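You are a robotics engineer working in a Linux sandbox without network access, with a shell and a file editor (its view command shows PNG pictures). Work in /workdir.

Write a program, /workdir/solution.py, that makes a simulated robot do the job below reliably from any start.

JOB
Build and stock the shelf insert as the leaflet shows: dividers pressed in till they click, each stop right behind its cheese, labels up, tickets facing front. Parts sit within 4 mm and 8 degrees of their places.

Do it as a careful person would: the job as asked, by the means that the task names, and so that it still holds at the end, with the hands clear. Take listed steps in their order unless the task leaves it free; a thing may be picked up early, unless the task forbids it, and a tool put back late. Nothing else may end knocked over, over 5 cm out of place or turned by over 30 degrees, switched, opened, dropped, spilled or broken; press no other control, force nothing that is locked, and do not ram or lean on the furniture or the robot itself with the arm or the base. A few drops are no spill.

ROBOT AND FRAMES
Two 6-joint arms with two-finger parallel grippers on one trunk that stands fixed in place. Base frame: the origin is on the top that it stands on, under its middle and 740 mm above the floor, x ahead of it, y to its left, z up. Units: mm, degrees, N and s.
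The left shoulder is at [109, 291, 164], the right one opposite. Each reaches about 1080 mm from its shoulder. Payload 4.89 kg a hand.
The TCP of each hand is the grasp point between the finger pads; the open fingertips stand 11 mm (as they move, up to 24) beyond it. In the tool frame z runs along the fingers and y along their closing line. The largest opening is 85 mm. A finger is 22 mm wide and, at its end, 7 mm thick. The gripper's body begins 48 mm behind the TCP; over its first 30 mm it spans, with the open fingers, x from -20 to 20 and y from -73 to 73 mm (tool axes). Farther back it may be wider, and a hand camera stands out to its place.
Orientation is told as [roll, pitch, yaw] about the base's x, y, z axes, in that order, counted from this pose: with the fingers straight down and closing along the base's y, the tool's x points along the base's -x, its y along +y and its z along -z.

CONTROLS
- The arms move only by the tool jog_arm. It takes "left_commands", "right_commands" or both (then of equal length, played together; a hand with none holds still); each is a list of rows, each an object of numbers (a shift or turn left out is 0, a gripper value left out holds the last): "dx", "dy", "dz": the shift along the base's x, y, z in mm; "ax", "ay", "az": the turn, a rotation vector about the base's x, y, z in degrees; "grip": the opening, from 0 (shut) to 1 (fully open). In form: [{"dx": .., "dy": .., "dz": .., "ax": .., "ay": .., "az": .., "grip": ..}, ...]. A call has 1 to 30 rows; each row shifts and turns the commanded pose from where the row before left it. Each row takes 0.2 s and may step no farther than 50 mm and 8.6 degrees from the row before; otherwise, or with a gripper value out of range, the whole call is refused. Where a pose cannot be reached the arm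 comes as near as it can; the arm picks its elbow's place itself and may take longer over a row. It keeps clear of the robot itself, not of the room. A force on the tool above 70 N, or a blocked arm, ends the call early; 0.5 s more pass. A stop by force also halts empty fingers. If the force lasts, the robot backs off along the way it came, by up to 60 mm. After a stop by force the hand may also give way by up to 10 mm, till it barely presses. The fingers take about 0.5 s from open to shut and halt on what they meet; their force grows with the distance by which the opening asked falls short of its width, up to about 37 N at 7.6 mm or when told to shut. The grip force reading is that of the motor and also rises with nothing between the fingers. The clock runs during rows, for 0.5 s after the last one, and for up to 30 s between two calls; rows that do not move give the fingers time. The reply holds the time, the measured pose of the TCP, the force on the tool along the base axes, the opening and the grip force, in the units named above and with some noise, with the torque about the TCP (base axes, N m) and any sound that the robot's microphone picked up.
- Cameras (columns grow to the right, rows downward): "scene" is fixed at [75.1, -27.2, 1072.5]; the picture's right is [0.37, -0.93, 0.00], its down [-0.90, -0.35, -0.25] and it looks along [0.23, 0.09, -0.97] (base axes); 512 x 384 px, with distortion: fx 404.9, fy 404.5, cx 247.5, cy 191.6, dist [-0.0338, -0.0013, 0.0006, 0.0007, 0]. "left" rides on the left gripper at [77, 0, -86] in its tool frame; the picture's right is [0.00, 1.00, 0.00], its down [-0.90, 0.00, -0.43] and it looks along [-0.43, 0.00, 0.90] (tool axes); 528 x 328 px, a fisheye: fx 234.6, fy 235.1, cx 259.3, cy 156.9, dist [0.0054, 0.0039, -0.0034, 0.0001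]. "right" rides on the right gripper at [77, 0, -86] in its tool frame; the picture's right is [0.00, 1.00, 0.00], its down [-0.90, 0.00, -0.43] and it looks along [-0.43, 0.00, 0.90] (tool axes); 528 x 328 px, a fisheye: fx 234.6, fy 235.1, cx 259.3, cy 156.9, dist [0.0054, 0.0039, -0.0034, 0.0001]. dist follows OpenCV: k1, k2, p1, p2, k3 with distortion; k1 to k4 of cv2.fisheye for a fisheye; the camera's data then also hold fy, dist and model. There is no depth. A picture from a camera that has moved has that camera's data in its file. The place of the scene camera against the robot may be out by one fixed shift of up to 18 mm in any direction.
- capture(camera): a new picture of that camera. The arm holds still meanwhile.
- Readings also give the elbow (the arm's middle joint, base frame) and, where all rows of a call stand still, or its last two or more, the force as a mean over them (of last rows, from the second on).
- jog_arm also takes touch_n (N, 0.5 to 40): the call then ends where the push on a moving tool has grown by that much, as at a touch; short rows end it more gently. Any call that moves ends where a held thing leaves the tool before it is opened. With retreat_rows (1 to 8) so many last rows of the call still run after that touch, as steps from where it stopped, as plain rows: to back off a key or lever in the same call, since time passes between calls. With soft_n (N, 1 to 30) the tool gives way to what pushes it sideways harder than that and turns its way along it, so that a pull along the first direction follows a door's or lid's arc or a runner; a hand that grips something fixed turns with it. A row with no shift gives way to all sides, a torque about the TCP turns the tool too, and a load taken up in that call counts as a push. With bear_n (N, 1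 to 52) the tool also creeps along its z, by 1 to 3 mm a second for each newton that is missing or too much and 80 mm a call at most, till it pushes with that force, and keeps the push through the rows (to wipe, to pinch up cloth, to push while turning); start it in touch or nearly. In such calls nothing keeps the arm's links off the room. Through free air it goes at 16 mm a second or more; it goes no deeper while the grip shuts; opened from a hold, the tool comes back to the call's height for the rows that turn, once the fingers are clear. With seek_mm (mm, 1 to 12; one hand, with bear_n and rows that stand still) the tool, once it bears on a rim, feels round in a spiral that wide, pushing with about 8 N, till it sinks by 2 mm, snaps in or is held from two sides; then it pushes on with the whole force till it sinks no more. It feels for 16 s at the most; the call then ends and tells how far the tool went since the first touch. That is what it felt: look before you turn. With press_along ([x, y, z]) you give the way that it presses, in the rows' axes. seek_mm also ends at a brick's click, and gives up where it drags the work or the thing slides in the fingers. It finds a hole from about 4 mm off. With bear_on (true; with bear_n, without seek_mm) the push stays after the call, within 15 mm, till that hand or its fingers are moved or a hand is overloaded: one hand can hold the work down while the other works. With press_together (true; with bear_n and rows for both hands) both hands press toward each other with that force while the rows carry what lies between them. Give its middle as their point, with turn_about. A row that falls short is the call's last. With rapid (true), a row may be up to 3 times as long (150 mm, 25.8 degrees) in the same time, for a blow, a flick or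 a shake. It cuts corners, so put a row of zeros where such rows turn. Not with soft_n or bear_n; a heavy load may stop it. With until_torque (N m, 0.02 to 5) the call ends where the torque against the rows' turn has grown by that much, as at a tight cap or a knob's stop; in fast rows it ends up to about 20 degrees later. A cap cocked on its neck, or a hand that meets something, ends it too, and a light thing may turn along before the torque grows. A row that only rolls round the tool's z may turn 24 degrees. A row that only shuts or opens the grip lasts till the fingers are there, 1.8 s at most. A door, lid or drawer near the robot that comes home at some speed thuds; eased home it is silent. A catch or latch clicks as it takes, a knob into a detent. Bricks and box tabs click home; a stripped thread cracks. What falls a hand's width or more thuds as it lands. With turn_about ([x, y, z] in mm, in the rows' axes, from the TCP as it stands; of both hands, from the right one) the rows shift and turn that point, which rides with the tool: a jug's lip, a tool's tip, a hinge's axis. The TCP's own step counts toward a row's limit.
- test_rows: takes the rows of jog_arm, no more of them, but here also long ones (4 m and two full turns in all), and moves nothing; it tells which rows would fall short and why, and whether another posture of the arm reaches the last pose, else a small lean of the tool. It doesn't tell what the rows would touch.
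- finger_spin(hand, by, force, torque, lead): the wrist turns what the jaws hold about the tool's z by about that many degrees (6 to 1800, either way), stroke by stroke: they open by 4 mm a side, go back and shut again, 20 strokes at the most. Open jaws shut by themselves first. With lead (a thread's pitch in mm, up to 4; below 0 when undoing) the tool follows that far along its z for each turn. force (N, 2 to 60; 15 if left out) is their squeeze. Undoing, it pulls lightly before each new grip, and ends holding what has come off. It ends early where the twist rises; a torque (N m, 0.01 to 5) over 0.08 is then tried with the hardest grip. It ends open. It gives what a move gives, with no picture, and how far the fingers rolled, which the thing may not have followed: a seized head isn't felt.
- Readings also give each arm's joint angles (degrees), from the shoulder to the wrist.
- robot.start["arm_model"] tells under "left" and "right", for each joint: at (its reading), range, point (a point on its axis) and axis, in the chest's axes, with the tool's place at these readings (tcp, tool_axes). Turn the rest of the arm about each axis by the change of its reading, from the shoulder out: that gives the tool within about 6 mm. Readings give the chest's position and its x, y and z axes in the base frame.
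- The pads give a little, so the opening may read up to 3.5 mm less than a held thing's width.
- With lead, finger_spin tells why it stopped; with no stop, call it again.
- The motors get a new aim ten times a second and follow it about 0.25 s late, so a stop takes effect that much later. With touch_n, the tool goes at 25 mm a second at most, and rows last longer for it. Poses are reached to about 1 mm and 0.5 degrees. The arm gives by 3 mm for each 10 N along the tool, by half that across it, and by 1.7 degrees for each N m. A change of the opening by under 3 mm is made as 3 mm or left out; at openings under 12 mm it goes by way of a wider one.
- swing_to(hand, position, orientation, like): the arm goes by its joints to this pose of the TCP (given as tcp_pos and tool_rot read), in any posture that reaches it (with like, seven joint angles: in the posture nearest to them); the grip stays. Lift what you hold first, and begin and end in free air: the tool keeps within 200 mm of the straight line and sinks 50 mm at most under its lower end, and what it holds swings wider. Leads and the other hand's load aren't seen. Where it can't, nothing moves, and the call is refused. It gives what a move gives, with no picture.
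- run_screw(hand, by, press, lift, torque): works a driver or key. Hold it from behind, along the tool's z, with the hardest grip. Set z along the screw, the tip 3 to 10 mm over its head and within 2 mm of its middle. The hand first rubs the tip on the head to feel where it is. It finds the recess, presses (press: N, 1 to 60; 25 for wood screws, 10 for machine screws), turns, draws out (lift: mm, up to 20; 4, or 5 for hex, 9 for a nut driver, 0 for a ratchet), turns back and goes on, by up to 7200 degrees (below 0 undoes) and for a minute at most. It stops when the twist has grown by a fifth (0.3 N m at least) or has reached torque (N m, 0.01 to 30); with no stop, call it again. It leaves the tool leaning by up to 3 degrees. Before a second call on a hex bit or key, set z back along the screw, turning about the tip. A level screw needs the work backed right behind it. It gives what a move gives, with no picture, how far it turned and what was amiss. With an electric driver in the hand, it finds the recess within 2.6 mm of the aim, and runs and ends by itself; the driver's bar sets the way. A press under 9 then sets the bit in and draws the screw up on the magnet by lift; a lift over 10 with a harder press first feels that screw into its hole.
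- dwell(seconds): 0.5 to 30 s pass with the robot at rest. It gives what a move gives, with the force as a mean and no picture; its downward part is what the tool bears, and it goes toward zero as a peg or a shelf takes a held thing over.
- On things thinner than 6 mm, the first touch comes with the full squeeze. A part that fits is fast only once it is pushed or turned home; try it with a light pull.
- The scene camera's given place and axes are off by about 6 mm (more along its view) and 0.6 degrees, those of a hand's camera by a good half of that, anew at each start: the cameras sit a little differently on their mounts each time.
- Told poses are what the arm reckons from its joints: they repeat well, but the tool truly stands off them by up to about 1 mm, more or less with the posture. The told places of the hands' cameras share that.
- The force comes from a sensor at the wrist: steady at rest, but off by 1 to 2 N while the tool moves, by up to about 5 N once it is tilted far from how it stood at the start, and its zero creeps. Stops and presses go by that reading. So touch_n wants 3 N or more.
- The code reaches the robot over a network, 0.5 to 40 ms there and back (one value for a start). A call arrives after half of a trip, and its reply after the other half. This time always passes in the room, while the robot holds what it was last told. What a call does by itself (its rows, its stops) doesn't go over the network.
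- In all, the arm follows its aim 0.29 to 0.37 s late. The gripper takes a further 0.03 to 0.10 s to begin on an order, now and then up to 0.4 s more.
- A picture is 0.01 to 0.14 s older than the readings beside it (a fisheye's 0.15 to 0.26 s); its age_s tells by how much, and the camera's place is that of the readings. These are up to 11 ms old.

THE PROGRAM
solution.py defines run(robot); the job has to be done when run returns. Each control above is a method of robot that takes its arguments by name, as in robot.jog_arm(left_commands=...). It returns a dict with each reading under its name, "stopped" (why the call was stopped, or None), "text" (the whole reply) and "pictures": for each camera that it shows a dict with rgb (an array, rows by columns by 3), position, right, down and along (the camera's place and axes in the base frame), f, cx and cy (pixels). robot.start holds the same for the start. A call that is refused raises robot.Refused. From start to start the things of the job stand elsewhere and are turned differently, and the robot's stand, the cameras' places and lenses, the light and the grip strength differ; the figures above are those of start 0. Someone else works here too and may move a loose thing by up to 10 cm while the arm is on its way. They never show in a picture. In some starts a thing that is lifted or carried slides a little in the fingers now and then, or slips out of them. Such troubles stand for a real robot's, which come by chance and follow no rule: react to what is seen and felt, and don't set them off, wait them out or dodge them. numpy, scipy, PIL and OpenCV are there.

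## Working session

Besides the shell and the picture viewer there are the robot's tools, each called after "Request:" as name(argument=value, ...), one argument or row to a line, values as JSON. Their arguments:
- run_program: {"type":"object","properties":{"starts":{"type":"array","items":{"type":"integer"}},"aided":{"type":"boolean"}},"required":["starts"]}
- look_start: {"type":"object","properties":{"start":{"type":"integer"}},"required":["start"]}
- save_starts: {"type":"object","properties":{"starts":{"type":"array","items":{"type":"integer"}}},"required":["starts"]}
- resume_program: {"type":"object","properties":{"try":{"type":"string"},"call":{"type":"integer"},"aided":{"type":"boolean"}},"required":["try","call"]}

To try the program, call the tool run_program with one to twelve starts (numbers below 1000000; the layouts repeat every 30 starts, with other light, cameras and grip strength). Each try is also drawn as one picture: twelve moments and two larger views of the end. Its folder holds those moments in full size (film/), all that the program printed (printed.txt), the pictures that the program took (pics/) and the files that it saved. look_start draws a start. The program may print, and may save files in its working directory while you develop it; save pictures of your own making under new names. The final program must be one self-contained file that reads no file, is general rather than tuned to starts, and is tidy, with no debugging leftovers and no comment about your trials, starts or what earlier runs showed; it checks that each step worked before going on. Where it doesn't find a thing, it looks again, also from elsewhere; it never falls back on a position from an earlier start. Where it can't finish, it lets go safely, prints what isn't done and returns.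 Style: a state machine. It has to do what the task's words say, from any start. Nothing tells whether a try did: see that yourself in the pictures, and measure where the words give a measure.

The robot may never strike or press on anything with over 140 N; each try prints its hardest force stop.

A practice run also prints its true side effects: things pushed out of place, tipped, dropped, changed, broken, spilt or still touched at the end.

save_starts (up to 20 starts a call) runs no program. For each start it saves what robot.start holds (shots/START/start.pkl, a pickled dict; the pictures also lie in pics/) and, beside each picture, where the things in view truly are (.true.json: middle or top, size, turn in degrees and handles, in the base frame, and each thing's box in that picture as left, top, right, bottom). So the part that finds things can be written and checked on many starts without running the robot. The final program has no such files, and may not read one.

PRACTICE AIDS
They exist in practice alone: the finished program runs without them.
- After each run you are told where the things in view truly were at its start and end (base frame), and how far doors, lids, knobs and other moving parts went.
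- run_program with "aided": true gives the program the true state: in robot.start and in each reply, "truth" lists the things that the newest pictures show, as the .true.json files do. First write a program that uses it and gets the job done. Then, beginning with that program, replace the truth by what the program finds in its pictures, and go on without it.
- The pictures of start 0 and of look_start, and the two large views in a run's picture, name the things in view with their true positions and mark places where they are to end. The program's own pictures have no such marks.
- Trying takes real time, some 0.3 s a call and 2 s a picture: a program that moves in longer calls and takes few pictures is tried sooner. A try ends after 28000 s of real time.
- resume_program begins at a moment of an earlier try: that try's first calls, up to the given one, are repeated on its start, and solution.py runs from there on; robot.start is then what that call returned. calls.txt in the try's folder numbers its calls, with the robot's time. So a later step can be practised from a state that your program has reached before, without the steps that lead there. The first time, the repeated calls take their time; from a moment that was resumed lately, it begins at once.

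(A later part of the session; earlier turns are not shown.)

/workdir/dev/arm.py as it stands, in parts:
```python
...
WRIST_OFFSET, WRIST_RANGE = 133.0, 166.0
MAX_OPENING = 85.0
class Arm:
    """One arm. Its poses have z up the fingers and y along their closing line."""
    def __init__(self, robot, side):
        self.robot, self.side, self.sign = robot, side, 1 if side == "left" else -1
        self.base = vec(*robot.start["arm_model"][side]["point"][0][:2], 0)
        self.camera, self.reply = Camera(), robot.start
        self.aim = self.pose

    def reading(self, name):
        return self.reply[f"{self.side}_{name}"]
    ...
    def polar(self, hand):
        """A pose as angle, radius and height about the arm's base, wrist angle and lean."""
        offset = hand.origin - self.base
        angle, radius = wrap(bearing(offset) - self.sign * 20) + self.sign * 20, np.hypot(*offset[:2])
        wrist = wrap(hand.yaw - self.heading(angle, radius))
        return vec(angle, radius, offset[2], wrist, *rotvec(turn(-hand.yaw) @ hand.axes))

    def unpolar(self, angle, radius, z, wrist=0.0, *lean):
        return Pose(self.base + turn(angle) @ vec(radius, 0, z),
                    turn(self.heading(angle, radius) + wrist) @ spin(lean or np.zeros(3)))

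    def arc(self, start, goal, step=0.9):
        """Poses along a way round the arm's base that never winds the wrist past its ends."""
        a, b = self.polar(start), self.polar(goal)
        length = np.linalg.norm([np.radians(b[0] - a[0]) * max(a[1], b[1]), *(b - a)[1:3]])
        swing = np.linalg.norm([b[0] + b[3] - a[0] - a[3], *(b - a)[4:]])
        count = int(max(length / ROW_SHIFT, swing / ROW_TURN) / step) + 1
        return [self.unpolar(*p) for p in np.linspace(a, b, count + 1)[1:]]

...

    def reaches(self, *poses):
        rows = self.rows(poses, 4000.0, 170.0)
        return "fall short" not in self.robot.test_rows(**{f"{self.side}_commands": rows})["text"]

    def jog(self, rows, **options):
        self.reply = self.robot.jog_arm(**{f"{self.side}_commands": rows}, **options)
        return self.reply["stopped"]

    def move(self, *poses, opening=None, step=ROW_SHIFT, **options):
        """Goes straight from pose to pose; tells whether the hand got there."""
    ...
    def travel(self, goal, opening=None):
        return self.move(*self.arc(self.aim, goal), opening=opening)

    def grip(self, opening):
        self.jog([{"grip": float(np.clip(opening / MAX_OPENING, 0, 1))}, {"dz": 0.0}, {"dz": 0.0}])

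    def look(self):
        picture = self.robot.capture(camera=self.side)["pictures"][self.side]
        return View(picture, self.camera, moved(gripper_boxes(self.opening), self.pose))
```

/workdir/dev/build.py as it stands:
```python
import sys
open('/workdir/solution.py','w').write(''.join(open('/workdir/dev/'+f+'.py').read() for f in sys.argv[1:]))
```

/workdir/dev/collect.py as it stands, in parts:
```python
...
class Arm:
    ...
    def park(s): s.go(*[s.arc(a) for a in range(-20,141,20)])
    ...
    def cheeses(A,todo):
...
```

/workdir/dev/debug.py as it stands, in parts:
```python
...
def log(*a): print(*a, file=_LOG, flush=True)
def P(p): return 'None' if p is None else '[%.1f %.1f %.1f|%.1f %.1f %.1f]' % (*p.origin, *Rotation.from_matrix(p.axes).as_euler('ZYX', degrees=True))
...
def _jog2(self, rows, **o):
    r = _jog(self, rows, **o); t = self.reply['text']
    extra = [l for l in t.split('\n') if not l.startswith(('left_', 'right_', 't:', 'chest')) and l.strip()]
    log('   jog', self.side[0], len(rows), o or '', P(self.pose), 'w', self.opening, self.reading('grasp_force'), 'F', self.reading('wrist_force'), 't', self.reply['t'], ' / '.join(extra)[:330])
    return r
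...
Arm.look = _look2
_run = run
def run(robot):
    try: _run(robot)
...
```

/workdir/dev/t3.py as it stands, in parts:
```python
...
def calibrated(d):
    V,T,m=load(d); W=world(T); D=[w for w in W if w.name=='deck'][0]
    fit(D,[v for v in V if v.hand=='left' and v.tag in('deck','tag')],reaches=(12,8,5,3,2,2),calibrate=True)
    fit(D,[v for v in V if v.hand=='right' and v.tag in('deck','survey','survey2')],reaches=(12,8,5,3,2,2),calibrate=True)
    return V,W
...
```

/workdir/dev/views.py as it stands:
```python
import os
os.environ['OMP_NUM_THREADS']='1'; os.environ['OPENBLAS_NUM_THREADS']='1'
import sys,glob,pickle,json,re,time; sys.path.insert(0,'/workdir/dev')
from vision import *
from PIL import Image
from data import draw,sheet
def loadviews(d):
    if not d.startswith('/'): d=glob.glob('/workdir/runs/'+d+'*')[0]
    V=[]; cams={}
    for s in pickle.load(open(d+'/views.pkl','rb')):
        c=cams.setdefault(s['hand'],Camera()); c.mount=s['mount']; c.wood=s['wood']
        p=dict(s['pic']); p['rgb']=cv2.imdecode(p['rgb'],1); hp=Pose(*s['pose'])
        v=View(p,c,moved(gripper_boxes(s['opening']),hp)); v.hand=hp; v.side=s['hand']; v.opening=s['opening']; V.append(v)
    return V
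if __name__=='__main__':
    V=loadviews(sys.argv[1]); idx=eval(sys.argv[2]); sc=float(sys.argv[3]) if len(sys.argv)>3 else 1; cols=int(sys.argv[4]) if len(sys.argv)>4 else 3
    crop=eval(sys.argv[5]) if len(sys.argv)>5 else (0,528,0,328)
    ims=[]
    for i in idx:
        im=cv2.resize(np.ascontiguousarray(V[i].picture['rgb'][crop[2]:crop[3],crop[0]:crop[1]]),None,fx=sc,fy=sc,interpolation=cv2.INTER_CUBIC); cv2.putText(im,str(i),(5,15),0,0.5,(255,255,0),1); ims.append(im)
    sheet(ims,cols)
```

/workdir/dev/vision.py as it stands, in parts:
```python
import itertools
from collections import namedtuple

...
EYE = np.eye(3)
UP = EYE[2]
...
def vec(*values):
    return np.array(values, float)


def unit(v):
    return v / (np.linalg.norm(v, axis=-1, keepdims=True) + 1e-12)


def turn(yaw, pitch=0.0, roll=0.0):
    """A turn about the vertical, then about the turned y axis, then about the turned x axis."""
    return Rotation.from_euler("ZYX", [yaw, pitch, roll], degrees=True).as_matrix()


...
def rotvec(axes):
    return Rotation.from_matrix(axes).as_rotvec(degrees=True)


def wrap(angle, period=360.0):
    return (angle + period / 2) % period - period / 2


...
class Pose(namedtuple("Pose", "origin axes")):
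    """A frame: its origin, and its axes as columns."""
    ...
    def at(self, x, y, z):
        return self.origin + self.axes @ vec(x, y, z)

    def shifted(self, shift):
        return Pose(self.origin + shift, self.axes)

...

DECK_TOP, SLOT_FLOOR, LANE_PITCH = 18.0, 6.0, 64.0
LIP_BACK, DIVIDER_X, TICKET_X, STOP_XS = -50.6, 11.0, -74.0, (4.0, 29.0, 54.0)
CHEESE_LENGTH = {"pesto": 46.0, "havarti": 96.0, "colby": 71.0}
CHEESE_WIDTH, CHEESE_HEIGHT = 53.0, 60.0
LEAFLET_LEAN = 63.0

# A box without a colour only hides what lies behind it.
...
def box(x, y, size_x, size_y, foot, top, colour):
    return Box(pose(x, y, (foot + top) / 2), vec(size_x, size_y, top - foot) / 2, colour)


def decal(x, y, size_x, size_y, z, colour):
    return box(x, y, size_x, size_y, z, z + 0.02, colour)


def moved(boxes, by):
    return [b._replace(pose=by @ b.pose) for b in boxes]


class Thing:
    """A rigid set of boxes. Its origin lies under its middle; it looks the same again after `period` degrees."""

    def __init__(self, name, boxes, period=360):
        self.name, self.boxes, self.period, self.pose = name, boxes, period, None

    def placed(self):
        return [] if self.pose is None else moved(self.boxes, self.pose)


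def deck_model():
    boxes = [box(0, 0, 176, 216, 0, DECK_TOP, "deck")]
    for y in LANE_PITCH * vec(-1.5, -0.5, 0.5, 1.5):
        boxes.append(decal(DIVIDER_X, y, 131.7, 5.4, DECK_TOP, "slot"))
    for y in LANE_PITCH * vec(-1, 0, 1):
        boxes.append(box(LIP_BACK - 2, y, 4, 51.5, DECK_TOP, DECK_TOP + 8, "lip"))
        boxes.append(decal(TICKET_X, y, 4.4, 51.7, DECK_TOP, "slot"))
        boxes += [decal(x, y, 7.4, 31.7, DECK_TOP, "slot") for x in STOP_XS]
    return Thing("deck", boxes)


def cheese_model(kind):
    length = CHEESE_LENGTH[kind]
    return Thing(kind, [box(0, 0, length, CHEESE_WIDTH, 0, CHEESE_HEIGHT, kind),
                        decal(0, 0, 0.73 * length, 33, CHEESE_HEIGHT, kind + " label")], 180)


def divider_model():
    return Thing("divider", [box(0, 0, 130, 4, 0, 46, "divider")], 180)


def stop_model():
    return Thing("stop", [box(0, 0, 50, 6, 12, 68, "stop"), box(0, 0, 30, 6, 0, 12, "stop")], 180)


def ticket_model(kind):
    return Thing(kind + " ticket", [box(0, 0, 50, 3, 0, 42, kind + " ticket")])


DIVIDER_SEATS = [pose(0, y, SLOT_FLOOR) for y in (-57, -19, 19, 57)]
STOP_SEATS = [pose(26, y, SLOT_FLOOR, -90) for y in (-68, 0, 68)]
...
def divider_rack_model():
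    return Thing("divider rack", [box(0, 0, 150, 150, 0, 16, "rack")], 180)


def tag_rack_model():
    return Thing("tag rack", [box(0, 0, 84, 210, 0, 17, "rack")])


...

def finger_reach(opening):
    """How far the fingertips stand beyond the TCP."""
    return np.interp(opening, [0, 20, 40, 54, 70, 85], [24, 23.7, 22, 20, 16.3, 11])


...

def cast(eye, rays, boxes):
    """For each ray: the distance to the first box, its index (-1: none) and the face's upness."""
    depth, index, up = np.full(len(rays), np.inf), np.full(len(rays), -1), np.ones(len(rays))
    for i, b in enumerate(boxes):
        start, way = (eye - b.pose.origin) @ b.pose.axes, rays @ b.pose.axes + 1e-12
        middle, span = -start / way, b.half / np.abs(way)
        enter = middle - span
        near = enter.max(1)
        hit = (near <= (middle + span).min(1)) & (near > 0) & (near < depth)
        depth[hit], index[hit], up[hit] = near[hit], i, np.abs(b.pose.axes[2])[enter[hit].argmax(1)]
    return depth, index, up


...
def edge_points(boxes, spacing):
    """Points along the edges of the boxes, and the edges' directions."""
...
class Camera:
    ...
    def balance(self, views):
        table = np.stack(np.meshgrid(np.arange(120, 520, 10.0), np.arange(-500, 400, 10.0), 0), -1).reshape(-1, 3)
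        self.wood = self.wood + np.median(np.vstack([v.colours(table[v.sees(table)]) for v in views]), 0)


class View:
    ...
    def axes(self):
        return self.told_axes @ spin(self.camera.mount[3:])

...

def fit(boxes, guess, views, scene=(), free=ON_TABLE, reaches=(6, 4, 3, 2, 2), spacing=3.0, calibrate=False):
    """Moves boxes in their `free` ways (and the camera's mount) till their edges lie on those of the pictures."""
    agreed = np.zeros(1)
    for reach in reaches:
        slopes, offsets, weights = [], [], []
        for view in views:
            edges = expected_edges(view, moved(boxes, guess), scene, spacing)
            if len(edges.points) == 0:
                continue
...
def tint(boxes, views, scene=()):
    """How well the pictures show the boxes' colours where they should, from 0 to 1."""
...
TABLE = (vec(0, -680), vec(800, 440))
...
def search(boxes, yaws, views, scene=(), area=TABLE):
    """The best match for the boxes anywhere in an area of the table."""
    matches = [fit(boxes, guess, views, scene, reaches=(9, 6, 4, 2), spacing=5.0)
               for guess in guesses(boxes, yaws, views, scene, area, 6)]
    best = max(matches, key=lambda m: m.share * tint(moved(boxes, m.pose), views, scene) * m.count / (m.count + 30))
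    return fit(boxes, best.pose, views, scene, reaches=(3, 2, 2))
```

```bash
cd /workdir/dev
python3 - <<'E'
s=open('vision.py').read()
a=s.index('class Thing:'); b=s.index('def finger_reach')
s=s[:a]+'''class Thing:
    """A rigid set of boxes, its origin under its middle. It stands free or rides on a rack, the deck or a hand."""

    def __init__(self, name, boxes, yaws=np.arange(0, 360, 7.5)):
        self.name, self.boxes, self.yaws = name, boxes, yaws
        self.carrier = self.local = None

    @property
    def pose(self):
        return self.local if self.carrier is None else self.carrier.pose @ self.local

    def put(self, local, carrier=None):
        self.local, self.carrier = local, carrier

    def placed(self):
        return [] if self.local is None else moved(self.boxes, self.pose)


class Part(Thing):
    """A thing to go into the deck: x runs along it, y is the way that the fingers close on it."""

    def __init__(self, name, boxes, size):
        super().__init__(name, boxes, HALF_TURN)
        self.length, self.width, self.height = size
        self.target = None


class Plate(Part):
    def __init__(self, name, size, tab=None):
        length, width, height = size
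        foot = 0 if tab is None else tab[1]
        boxes = [box(0, 0, length, width, foot, height, name)]
        if tab is not None:
            boxes.append(box(0, 0, tab[0], width, 0, foot, name))
        super().__init__(name, boxes, size)


class Cheese(Part):
    def __init__(self, name):
        size = length, width, height = CHEESE_LENGTH[name], 53.0, 60.0
        label = decal(0, 0, 0.73 * length, 33, height, name + " label")
        super().__init__(name, [box(0, 0, length, width, 0, height, name), label], size)


def deck_boxes():
    boxes = [box(0, 0, 176, 216, 0, DECK_TOP, "deck")]
    for y in DIVIDER_YS:
        boxes.append(decal(DIVIDER_X, y, 131.7, 5.4, DECK_TOP, "slot"))
    for y in LANE_YS:
        boxes.append(box(LIP_BACK - 2, y, 4, 51.5, DECK_TOP, DECK_TOP + 8, "lip"))
        boxes.append(decal(TICKET_X, y, 4.4, 51.7, DECK_TOP, "slot"))
        boxes += [decal(x, y, 7.4, 31.7, DECK_TOP, "slot") for x in STOP_XS]
    return boxes


def leaflet_boxes():
    """The leaning sheet, with the dark plan view in its lower right corner."""
    return moved([box(148, 0, 297, 420, -3, 0, "paper"), decal(70, PLAN_Y, 106, 126, 0, "ink")], SHEET)


'''+s[b:]
s=s.replace('''DECK_TOP, SLOT_FLOOR, LANE_PITCH = 18.0, 6.0, 64.0
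''','''DECK_TOP, SLOT_FLOOR = 18.0, 6.5
LANE_YS, DIVIDER_YS = (-64.0, 0.0, 64.0), (-96.0, -32.0, 32.0, 96.0)
''').replace('''CHEESE_WIDTH, CHEESE_HEIGHT = 53.0, 60.0
LEAFLET_LEAN = 63.0
''','''DIVIDER_SEATS = [pose(0, y, 6) for y in (-57, -19, 19, 57)]
STOP_SEATS = [pose(26, y, 6, -90) for y in (-68, 0, 68)]
TICKET_SEATS = [pose(-26, y, 6, -90) for y in (-68, 0, 68)]
SHEET, PLAN_Y, PLAN_PITCH = pose(-96, 0, 0, 0, -63), -126.0, 37.0
HALF_TURN = np.arange(0, 180, 7.5)
''')
open('vision.py','w').write(s)
E
cat > job.py <<'E'


# ---------------------------------------------------------------- the job

class State(enum.Enum):
    CLEAR = enum.auto()
    SURVEY = enum.auto()
    READ = enum.auto()
    CHOOSE = enum.auto()
    APPROACH = enum.auto()
    GRASP = enum.auto()
    CARRY = enum.auto()
    INSERT = enum.auto()
    SET_DOWN = enum.auto()
    CHECK = enum.auto()
    RECOVER = enum.auto()
    INSPECT = enum.auto()
    STOW = enum.auto()


class Stuck(Exception):
    """The job cannot go on."""


SURVEYS = ([pose(380, y, 350, 90) for y in (100, -70, -240, -410)],
           [pose(330, -420, 350), pose(430, -250, 350), pose(300, -60, 350, -60), pose(380, 150, 350)])
CARRY_HEIGHT, HOVER = 165.0, 70.0
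GOOD_SHARE = 0.42
MAX_TRIES = 7


class Job:
    def __init__(self, robot):
        self.left, self.right = Arm(robot, "left"), Arm(robot, "right")
        self.arm, self.calibrated = self.right, set()
        self.deck = Thing("deck", deck_boxes())
        self.leaflet = Thing("leaflet", leaflet_boxes(), np.arange(-45, 46, 7.5))
        self.divider_rack = Thing("divider rack", [box(0, 0, 150, 150, 0, 16, "rack")], HALF_TURN)
        self.tag_rack = Thing("tag rack", [box(0, 0, 84, 210, 0, 17, "rack")])
        self.dividers = [Plate("divider", (130, 4.7, 46)) for _ in DIVIDER_SEATS]
        self.stops = [Plate("stop", (50, 6.4, 68), tab=(30, 12)) for _ in STOP_SEATS]
        self.tickets = [Plate(name + " ticket", (50, 3.3, 42)) for name in CHEESE_LENGTH]
        self.cheeses = [Cheese(name) for name in CHEESE_LENGTH]
        self.parts = self.dividers + self.stops + self.tickets + self.cheeses
        self.things = [self.deck, self.leaflet, self.divider_rack, self.tag_rack, *self.parts]
        for parts, seats, rack in ((self.dividers, DIVIDER_SEATS, self.divider_rack),
                                   (self.stops, STOP_SEATS, self.tag_rack)):
            for part, seat in zip(parts, seats):
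                part.put(seat, rack)
        self.views, self.tries = [], Counter()
        self.part = self.grasp = self.origin = None

    def run(self):
        state = State.CLEAR
        try:
            while state is not None:
                state = getattr(self, "on_" + state.name.lower())()
        except (Stuck, self.arm.robot.Refused) as trouble:
            print("Stopped:", trouble)
            self.on_stow()
        missing = [part.name for part in self.parts if part.carrier is not self.deck]
        print("Not done: " + ", ".join(missing) if missing else "The shelf insert is built and stocked.")

    # ----- what is where

    def assembly(self, thing):
        """A thing's boxes and those of what rides on it, in its own frame."""
        return thing.boxes + [b for p in self.parts if p.carrier is thing for b in moved(p.boxes, p.local)]

    def scene(self, *without):
        """The boxes of all known things but these and what rides on them."""
        return [b for t in self.things if t not in without and t.carrier not in without
                and (t.carrier or t).__dict__.get("local", True) is not None for b in t.placed()]

    def refit(self, thing, views):
        """Corrects a thing's pose from pictures; tells whether it was there."""
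        match = fit(self.assembly(thing), thing.pose, views, self.scene(thing))
        log("refit", thing.name, P(~thing.pose @ match.pose), round(match.share, 2), match.count)
        if match.share > GOOD_SHARE:
            thing.put(match.pose)
        return match.share > GOOD_SHARE

    def spot(self, thing, views, area=TABLE):
        match = search(self.assembly(thing), thing.yaws, views, self.scene(thing), area)
        log("spot", thing.name, P(match.pose), round(match.share, 2), match.count)
        if match.share > GOOD_SHARE and match.count > 60:
            flipped = thing is self.divider_rack and abs(wrap(match.pose.yaw - self.rack_yaw())) > 90
            thing.put(match.pose @ pose(yaw=180 * flipped))
            return True
        return False

    def rack_yaw(self):
        return 0.0 if self.divider_rack.local is None else self.divider_rack.pose.yaw

    def tour(self, poses):
        return [self.arm.look() for hand in poses
                if self.arm.can_travel(hand) and self.arm.travel(hand, MAX_OPENING)]

    def find(self, thing):
        """Looks for a thing round its last place, then over the whole table from two sides."""
        if thing.local is not None:
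            centre = thing.pose.origin * vec(1, 1, 0)
            self.rise()
            inward = unit(self.deck.pose.origin - centre)
            views = self.tour([Pose(centre + inward * shift + 290 * UP, turn(self.arm.aim.yaw + yaw))
                               for shift, yaw in ((20, 0), (80, 50), (80, -50), (150, 0))])
            if views and self.spot(thing, views, (centre[:2] - 150, centre[:2] + 150)):
                return
        self.use(self.right)
        for poses in SURVEYS[::-1]:
            if self.spot(thing, self.tour(poses)):
                return
        raise Stuck(f"the {thing.name} was not found")

    # ----- the arms

    def rise(self, height=CARRY_HEIGHT):
        hand = self.arm.aim
        if hand.origin[2] < height - 1:
            self.arm.move(hand.shifted(hand.axes[:, 2] * (height - hand.origin[2]) / hand.axes[2, 2]))

    def use(self, arm):
        """Parks the other arm beside the table and brings this one over the deck."""
        if arm is not self.arm:
            self.rise()
            self.arm.park()
            self.arm = arm
            if not (arm.travel(arm.unpolar(-arm.sign * 10, 420, 350))
                    and arm.travel(self.deck.pose @ pose(z=300), MAX_OPENING)):
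                raise Stuck(f"the {arm.side} arm cannot come to the deck")
        if arm not in self.calibrated:
            self.calibrate([])

    def calibrate(self, views):
        """Finds how the camera sits on the hand from views of the deck, high and low and from three sides."""
        side, deck = self.arm.sign * 90, self.deck
        if not views:
            views = self.tour([deck.pose @ pose(0, y, 320, -side) for y in (-side * 1.2, side * 1.6)])
            self.arm.camera.balance(views)
        views = views + self.tour([deck.pose @ pose(20, 0, 145, yaw) for yaw in (-side, 0, side)])
        match = fit(self.assembly(deck), deck.pose, views, self.scene(deck), reaches=(12, 8, 5, 3, 2, 2), calibrate=True)
        log("calibrate", P(match.pose), match.share, self.arm.camera.mount)
        if match.share < GOOD_SHARE:
            raise Stuck(f"the {self.arm.side} camera does not show the deck clearly")
        deck.put(match.pose)
        self.calibrated.add(self.arm)

    def clearance(self, hand, opening, *without):
        """The least distance from the hand to any thing but these."""
        points = hand.origin + edge_points(hand_boxes(opening), 8.0)[0] @ hand.axes.T
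        gaps = [np.linalg.norm(np.maximum(np.abs((points - b.pose.origin) @ b.pose.axes) - b.half, 0), axis=1).min()
                for b in self.scene(*without)]
        return min(points[:, 2].min(), *gaps)

    def holding(self):
        return self.arm.opening > self.grasp.width - 4.5 and self.arm.opening > 1.2

    # ----- the states

    def on_clear(self):
        for arm in (self.left, self.right):
            x, y, z = arm.aim.origin
            if not arm.move(Pose(vec(min(x, 450), y, max(z, 350)), arm.aim.axes)):
                raise Stuck(f"the {arm.side} hand cannot rise")
        self.left.park()
        return State.SURVEY

    def on_survey(self):
        """Finds the deck, the leaflet, the racks and the cheeses."""
        wanted = [self.deck, self.leaflet, self.divider_rack, self.tag_rack, *self.cheeses]
        for poses in SURVEYS:
            self.views += self.tour(poses)
            self.arm.camera.balance(self.views)
            if not self.calibrated and self.spot(self.deck, self.views):
                self.calibrate(self.views)
            wanted = [t for t in wanted if t.local is None and not self.spot(t, self.views)]
            if not wanted:
                return State.READ
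        raise Stuck("not found: " + ", ".join(t.name for t in wanted))

    def on_read(self):
        """Takes the lanes' order from the leaflet's plan view, and tells the tickets apart by colour."""
        def best(orders, score):
            ranked = sorted(((score(order), i) for i, order in enumerate(orders)), reverse=True)
            log("ranked", ranked[:3], [p.name for p in orders[ranked[0][1]]])
            return orders[ranked[0][1]]

        def drawn(order):
            patches = [decal(56, PLAN_Y + PLAN_PITCH * (i - 1), 16, 20, 0.5, c.name) for i, c in enumerate(order)]
            return tint(moved(patches, self.leaflet.pose @ SHEET), self.views, self.scene(self.leaflet))

        def racked(order):
            boxes = [b for t, seat in zip(order, TICKET_SEATS) for b in moved(t.boxes, self.tag_rack.pose @ seat)]
            return tint(boxes, self.views, self.scene())

        lanes = best(list(itertools.permutations(self.cheeses)), drawn)
        for ticket, seat in zip(best(list(itertools.permutations(self.tickets)), racked), TICKET_SEATS):
            ticket.put(seat, self.tag_rack)
        for divider, y in zip(self.dividers, DIVIDER_YS):
            divider.target = pose(DIVIDER_X, y, SLOT_FLOOR)
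        for cheese, ticket, stop in zip(self.cheeses, self.tickets, self.stops):
            y = LANE_YS[lanes.index(cheese)]
            stop_x = min(x for x in STOP_XS if x - 3 > LIP_BACK + cheese.length)
            stop.target, ticket.target = pose(stop_x, y, SLOT_FLOOR, -90), pose(TICKET_X, y, SLOT_FLOOR, -90)
            cheese.target = pose((LIP_BACK + stop_x - 3) / 2, y, DECK_TOP)
        return State.CHOOSE

    def on_choose(self):
        self.part = next((p for p in self.parts if p.carrier is not self.deck), None)
        return State.INSPECT if self.part is None else State.APPROACH

    def grasps(self):
        """Ways to take the part, the best first."""
        part = self.part
        if isinstance(part, Plate):
            yield Grasp(pose(z=part.height + (4 if part.height < 45 else -1)), part.width, 21.0, True)
            return
        beside = any(c.carrier is self.deck and abs(c.target.origin[1] - part.target.origin[1]) < 70
                     for c in self.cheeses)
        for lean, crosswise in ((0, False), (15, False), (0, True), (30, False), (15, True), (30, True), (45, True)):
            width = part.length if crosswise else part.width
            final = lean == 0 and not crosswise
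            depth = 11 if beside and final else 19
            for yaw, pitch in itertools.product((0, 180), {lean, -lean}):
                if width < MAX_OPENING - 10:
                    hand = pose(0, 0, part.height - depth, yaw + 90 * crosswise, pitch) @ pose(z=finger_reach(width))
                    yield Grasp(hand, width, min(width + 18, MAX_OPENING), final)

    def plan(self):
        """Chooses an arm and a grasp that reach the part with the hand clear of all else."""
        part = self.part
        near = np.linalg.norm(part.pose.origin - self.right.base)
        first = self.right if part in self.dividers or (isinstance(part, Cheese) and near > 230) else self.left
        if isinstance(part, Cheese) and np.linalg.norm(part.pose.origin - self.arm.base) < 780 and near > 230:
            first = self.arm
        arms = (first, self.left if first is self.right else self.right)
        for final, arm in [(True, arms[0]), (True, arms[1]), (False, self.right), (False, self.left)]:
            options = [g for g in self.grasps() if g.final == final and arm.within(part.pose @ g.hand)
                       and self.clearance(part.pose @ g.hand, g.opening, part) > 2]
            for grasp in options:
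                self.use(arm)
                hand = part.pose @ grasp.hand
                if arm.can_travel(hand @ pose(z=CARRY_HEIGHT - hand.origin[2]), hand):
                    log("plan", part.name, arm.side, P(hand), final)
                    return grasp
        raise Stuck(f"the {part.name} is out of reach")

    def on_approach(self):
        """Hovers over the part and looks whether it still is where it was."""
        part = self.part
        self.tries[part] += 1
        if self.tries[part] > MAX_TRIES:
            raise Stuck(f"the {part.name} could not be put in")
        self.rise()
        self.grasp = self.plan()
        hand = part.pose @ self.grasp.hand
        self.arm.travel(hand @ pose(z=CARRY_HEIGHT - hand.origin[2]), self.grasp.opening)
        whole = part.carrier or part
        for height in (HOVER, 36):
            self.arm.move(part.pose @ self.grasp.hand @ pose(z=height))
            before = part.pose
            if not self.refit(whole, [self.arm.look()]):
                self.find(whole)
                return State.APPROACH
            if np.linalg.norm(part.pose.origin - before.origin) > 8:
                return State.APPROACH
        return State.GRASP

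    def on_grasp(self):
        part, arm, grasp = self.part, self.arm, self.grasp
        hand = part.pose @ grasp.hand
        if arm.move(hand @ pose(z=28)) and arm.move(hand, touch_n=8):
            arm.grip(0 if isinstance(part, Plate) else grasp.width - 7)
            if self.holding() and arm.opening < grasp.width + 2.5:
                self.origin = part.local, part.carrier
                part.put(centred(~arm.pose @ part.pose), arm)
                return State.CARRY
            arm.grip(grasp.opening)
        return State.APPROACH

    def hand_for(self, place):
        return place @ ~self.part.local

    def on_carry(self):
        """Lifts the part and brings it over its place."""
        part, arm = self.part, self.arm
        self.rise()
        if not self.holding():
            return State.RECOVER
        place = self.deck.pose @ part.target if self.grasp.final else self.free_place()
        if isinstance(part, Cheese):
            options = [self.hand_for(place @ pose(yaw=yaw)) for yaw in (0, 180)]
            if abs(arm.polar(options[0])[3]) > abs(arm.polar(options[1])[3]):
                part.put(part.local @ pose(yaw=180), arm)
        hand = self.hand_for(place)
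        arrived = arm.travel(hand.shifted(UP * (CARRY_HEIGHT - hand.origin[2])))
        if not self.holding():
            return State.RECOVER
        if not arrived:
            raise Stuck(f"the {part.name} cannot be brought to its place")
        if not self.grasp.final:
            self.lower(place)
            part.put(place)
            return State.APPROACH
        for height in (70, 45) if isinstance(part, Plate) else (75,):
            arm.move(self.hand_for(self.deck.pose @ part.target @ pose(z=height)))
            if not self.holding():
                return State.RECOVER
            view = arm.look()
            if not self.refit(self.deck, [view]):
                self.find(self.deck)
            free = (0, 1) if isinstance(part, Plate) else (0, 1, 2, 4, 5)
            match = fit(part.boxes, part.pose, [view], self.scene(part), free, spacing=1.5)
            log("hold", P(~part.pose @ match.pose), round(match.share, 2), match.count)
        if match.share > GOOD_SHARE:
            part.put(~arm.pose @ match.pose, arm)
        return State.INSERT if isinstance(part, Plate) else State.SET_DOWN

    def free_place(self):
        """A pose on the bare table, well within the arm's reach, for taking the part anew."""
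        spots = [self.arm.unpolar(-self.arm.sign * angle, radius, 0).origin
                 for angle in range(-15, 60, 5) for radius in range(290, 520, 20)]
        best = max(spots, key=lambda s: min(self.clearance(Pose(s + 40 * UP, EYE), MAX_OPENING, self.part), 39)
                   - 0.01 * np.linalg.norm(s - self.part.pose.origin))
        return Pose(best, turn(self.part.pose.yaw))

    def on_insert(self):
        """Lowers a plate into its slot, trying round about where it lands on the rim, and presses it home."""
        part, arm = self.part, self.arm
        slot = self.deck.pose @ part.target
        for x, y in ((0, 0), (0, 0), (0, 0.9), (0, -0.9), (1.3, 0), (-1.3, 0), (1.3, 0.9), (-1.3, -0.9), (1.3, -0.9), (-1.3, 0.9)):
            arm.move(self.hand_for(slot @ pose(x, y, 16)))
            arm.move(self.hand_for(slot @ pose(x, y, -3)), step=2.5, touch_n=5)
            log("at", P(~slot @ part.pose))
            if not self.holding():
                return State.RECOVER
            if (~slot @ part.pose).origin[2] < 8:
                break
        else:
            raise Stuck(f"the {part.name} does not enter its slot")
        for force in (15, 30, 48):
            if "snap" in arm.reply["text"] or part not in self.dividers:
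                break
            arm.press(force)
            log("at", P(~slot @ part.pose))
        arm.grip(15)
        part.put(part.target, self.deck)
        return State.CHECK

    def lower(self, place):
        part, arm = self.part, self.arm
        arm.move(self.hand_for(place.shifted(40 * UP)), touch_n=6)
        log("at", P(~place @ part.pose))
        arm.move(self.hand_for(place.shifted(-2 * UP)), step=4, touch_n=4)
        log("at", P(~place @ part.pose))
        arm.grip(self.grasp.width + 4)
        arm.move(arm.aim @ pose(z=30))

    def on_set_down(self):
        self.lower(self.deck.pose @ self.part.target)
        self.part.put(self.part.target, self.deck)
        return State.CHECK

    def on_check(self):
        part = self.part
        self.rise(self.arm.aim.origin[2] + 60)
        view = self.arm.look()
        self.refit(self.deck, [view])
        match = fit(part.boxes, part.pose, [view], self.scene(part), spacing=1.5)
        log("check", part.name, P(~part.pose @ match.pose), round(match.share, 2), match.count)
        return State.CHOOSE

    def on_recover(self):
        part, arm = self.part, self.arm
        log("LOST", part.name, P(arm.pose))
        print("LOST", part.name, P(arm.pose))
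        part.put(*self.origin)
        self.rise(200)
        views = self.tour([Pose(arm.aim.origin, turn(arm.aim.yaw + yaw)) for yaw in (0, 60, -60)])
        match = fit(part.boxes, part.pose, views, self.scene(part), spacing=1.5)
        log("back", P(~part.pose @ match.pose), match.share)
        if isinstance(part, Cheese):
            self.find(part)
        elif match.share < 0.55:
            raise Stuck(f"the {part.name} fell")
        return State.APPROACH

    def on_inspect(self):
        self.rise()
        views = self.tour([self.deck.pose @ pose(0, 0, 200, yaw) for yaw in (-60, 60)])
        self.refit(self.deck, views)
        for part in self.parts:
            match = fit(part.boxes, part.pose, views, self.scene(part), spacing=1.5)
            log("final", part.name, P(~part.pose @ match.pose), round(match.share, 2), match.count)
        return State.STOW

    def on_stow(self):
        self.rise(300)


Grasp = namedtuple("Grasp", "hand width opening final")


def centred(held):
    """A part's pose in the hand once the fingers have squared it up between them."""
    x, _, z = held.origin
    squared = turn(90 * round(held.yaw / 90))
    lean = rotvec(held.axes @ squared.T)[1]
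    return Pose(vec(x, 0, z), turn(0, lean) @ squared)


def run(robot):
    Job(robot).run()
E
python3 - <<'E'
s=open('vision.py').read()
s=s.replace("import itertools\nfrom collections import namedtuple","import enum\nimport itertools\nfrom collections import Counter, namedtuple")
s=s.replace('''def cast(eye''','''def hand_boxes(opening):
    """The room that the hand and its camera take up."""
    tip, side = -finger_reach(opening), opening / 2
    boxes = [box(0, 0, 40, 146, 48, 78, None), box(0, 0, 90, 100, 78, 200, None), box(-72, 0, 56, 50, 70, 125, None)]
    for sign in (-1, 1):
        boxes.append(box(0, sign * (side + 3.5), 22, 7, tip, tip + 7, None))
        boxes.append(box(0, sign * (side + 6.5), 22, 13, tip + 7, tip + 42, None))
        boxes.append(box(0, sign * (side + 16), 36, 30, tip + 42, 48, None))
    return boxes


def cast(eye''')
open('vision.py','w').write(s)
s=open('arm.py').read()
s=s.replace('''    def reaches(self, *poses):
        rows = self.rows(poses, 4000.0, 170.0)
        return "fall short" not in self.robot.test_rows(**{f"{self.side}_commands": rows})["text"]
''','''    def within(self, hand):
        """A rough test of reach that needs no question to the robot."""
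        wrist = hand.at(0, 0, 250) - self.base
        return 180 < np.hypot(*wrist[:2]) < 900 and abs(self.polar(hand)[3]) < WRIST_RANGE

    def can_travel(self, goal, *further):
        if not self.within(goal):
            return False
        rows = self.rows(self.arc(self.aim, goal, step=3.0) + list(further), 4000.0, 170.0)
        return "fall short" not in self.robot.test_rows(**{f"{self.side}_commands": rows})["text"]
''')
s=s.replace('''    def grip(self''','''    def park(self):
        """Swings up and round to the side, out of the other arm's way."""
        angle, radius, _, wrist = self.polar(self.aim)[:4]
        for goal in ((angle, min(radius, 480), 330, wrist), (self.sign * 10, 420, 350), (self.sign * 140, 520, 330)):
            self.travel(self.unpolar(*goal), MAX_OPENING)

    def press(self, force):
        self.jog([{"dz": 0.0}] * 4, bear_n=force)
        self.aim = self.pose

    def grip(self''')
s=s.replace("        self.aim = self.pose\n\n    def reading","        self.aim = self.pose\n\n    def reading")
open('arm.py','w').write(s)
s=open('debug.py').read()
s=s.replace("'chest'))","'chest', 'left joints', 'right joints'))")
s=s.replace("_run = run\n","""def _wrap(name):
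    f = getattr(Job, name)
    def g(self):
        log('##', name[3:], self.part.name if self.part else '', 'cpu %.0f' % _tm.process_time()); return f(self)
    setattr(Job, name, g)
for _n in [n for n in dir(Job) if n.startswith('on_')]: _wrap(_n)
_run = run
""")
open('debug.py','w').write(s)
E
python3 build.py vision arm job debug && python3 -m pyflakes ../solution.py 2>&1 | head
```

```text
python3.13: No module named pyflakes
```

Request:
run_program(
  starts=[10,22],
)

```text
start 10: the program ran to its end; ended at 258 s after 180 calls; force stops 0; side effects: none; picture: runs/011_start10/film.png
truly, at the start (base frame, mm): lane stop middle [512.0, 210.0, 40.0], turned -71.0 degrees; colby ticket middle [485.0, 129.0, 27.0], turned -71.0 degrees; colby block middle [366.0, -375.0, 30.0], turned 167.0 degrees; lane stop middle [534.0, 146.0, 40.0], turned -71.0 degrees; havarti ticket middle [507.0, 65.0, 27.0], turned -71.0 degrees; havarti block middle [394.0, -488.0, 30.0], turned 76.0 degrees; lane stop middle [556.0, 81.0, 40.0], turned -71.0 degrees; pesto jack ticket middle [463.0, 193.0, 27.0], turned -71.0 degrees; pesto jack block middle [188.0, -242.0, 30.0], turned 110.0 degrees; lane divider middle [221.0, 145.0, 29.0], turned -73.0 degrees; lane divider middle [232.0, 109.0, 29.0], turned -73.0 degrees; lane divider middle [243.0, 73.0, 29.0], turned -73.0 degrees; lane divider middle [254.0, 36.0, 29.0], turned -73.0 degrees; shelf insert leaflet middle [650.0, -327.0, 133.0], turned -91.0 degrees; tag rack middle [510.0, 137.0, 9.0], turned -71.0 degrees; shelf deck middle [344.0, -140.0, 13.0], turned -90.0 degrees
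truly, at the end (base frame, mm): lane stop middle [512.0, 210.0, 40.0], turned -71.0 degrees; colby ticket middle [484.0, 129.0, 27.0], turned -71.0 degrees; colby block middle [366.0, -375.0, 30.0], turned 167.0 degrees; lane stop middle [447.0, -12.0, 25.0], turned -84.0 degrees; havarti ticket middle [506.0, 64.0, 27.0], turned -71.0 degrees; havarti block middle [394.0, -488.0, 30.0], turned 76.0 degrees; lane stop middle [347.0, -205.0, 41.0], turned -90.0 degrees; pesto jack ticket middle [463.0, 193.0, 27.0], turned -71.0 degrees; pesto jack block middle [188.0, -242.0, 30.0], turned 110.0 degrees; lane divider middle [355.0, -45.0, 30.0], turned -90.0 degrees; lane divider middle [355.0, -109.0, 30.0], turned -90.0 degrees; lane divider middle [355.0, -173.0, 30.0], turned -90.0 degrees; lane divider middle [354.0, -237.0, 30.0], turned -90.0 degrees; shelf deck middle [344.0, -141.0, 13.0], turned -90.0 degrees; shelf insert leaflet middle [650.0, -327.0, 133.0], turned -91.0 degrees; divider rack middle [237.0, 91.0, 8.0], turned -73.0 degrees
LOST stop [397.2 -141.1 165.7|-90.4 0.4 0.1]
Stopped: the stop fell
Not done: stop, stop, pesto ticket, havarti ticket, colby ticket, pesto, havarti, colby

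start 22: the program ran to its end; ended at 544 s after 412 calls; force stops 0; side effects: none; picture: runs/011_start22/film.png
truly, at the start (base frame, mm): lane stop middle [479.0, 271.0, 40.0], turned -72.0 degrees; colby ticket middle [451.0, 190.0, 27.0], turned -72.0 degrees; colby block middle [262.0, -273.0, 30.0], turned -34.0 degrees; lane stop middle [500.0, 206.0, 40.0], turned -72.0 degrees; havarti ticket middle [472.0, 126.0, 27.0], turned -72.0 degrees; havarti block middle [214.0, -422.0, 30.0], turned -13.0 degrees; lane stop middle [521.0, 142.0, 40.0], turned -72.0 degrees; pesto jack ticket middle [430.0, 255.0, 27.0], turned -72.0 degrees; pesto jack block middle [440.0, -495.0, 30.0], turned 149.0 degrees; lane divider middle [286.0, 179.0, 29.0], turned -81.0 degrees; lane divider middle [291.0, 142.0, 29.0], turned -81.0 degrees; lane divider middle [297.0, 104.0, 29.0], turned -81.0 degrees; lane divider middle [303.0, 67.0, 29.0], turned -81.0 degrees; shelf insert leaflet middle [637.0, -197.0, 133.0], turned -85.0 degrees
truly, at the end (base frame, mm): lane stop middle [372.0, -25.0, 41.0], turned -90.0 degrees; colby ticket middle [269.0, -26.0, 28.0], turned -90.0 degrees; colby block middle [262.0, -273.0, 30.0], turned -34.0 degrees; lane stop middle [397.0, -90.0, 41.0], turned -90.0 degrees; havarti ticket middle [270.0, -90.0, 28.0], turned -90.0 degrees; havarti block middle [214.0, -422.0, 30.0], turned -13.0 degrees; lane stop middle [347.0, -154.0, 41.0], turned -90.0 degrees; pesto jack ticket middle [269.0, -154.0, 28.0], turned -90.0 degrees; pesto jack block middle [440.0, -495.0, 30.0], turned 149.0 degrees; lane divider middle [355.0, 6.0, 30.0], turned -90.0 degrees; lane divider middle [355.0, -58.0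, 30.0], turned -90.0 degrees; lane divider middle [354.0, -122.0, 30.0], turned -90.0 degrees; lane divider middle [354.0, -186.0, 30.0], turned -90.0 degrees; shelf insert leaflet middle [637.0, -197.0, 133.0], turned -85.0 degrees; shelf deck middle [344.0, -90.0, 13.0], turned -90.0 degrees
Stopped: the pesto could not be put in
Not done: pesto, havarti, colby
```

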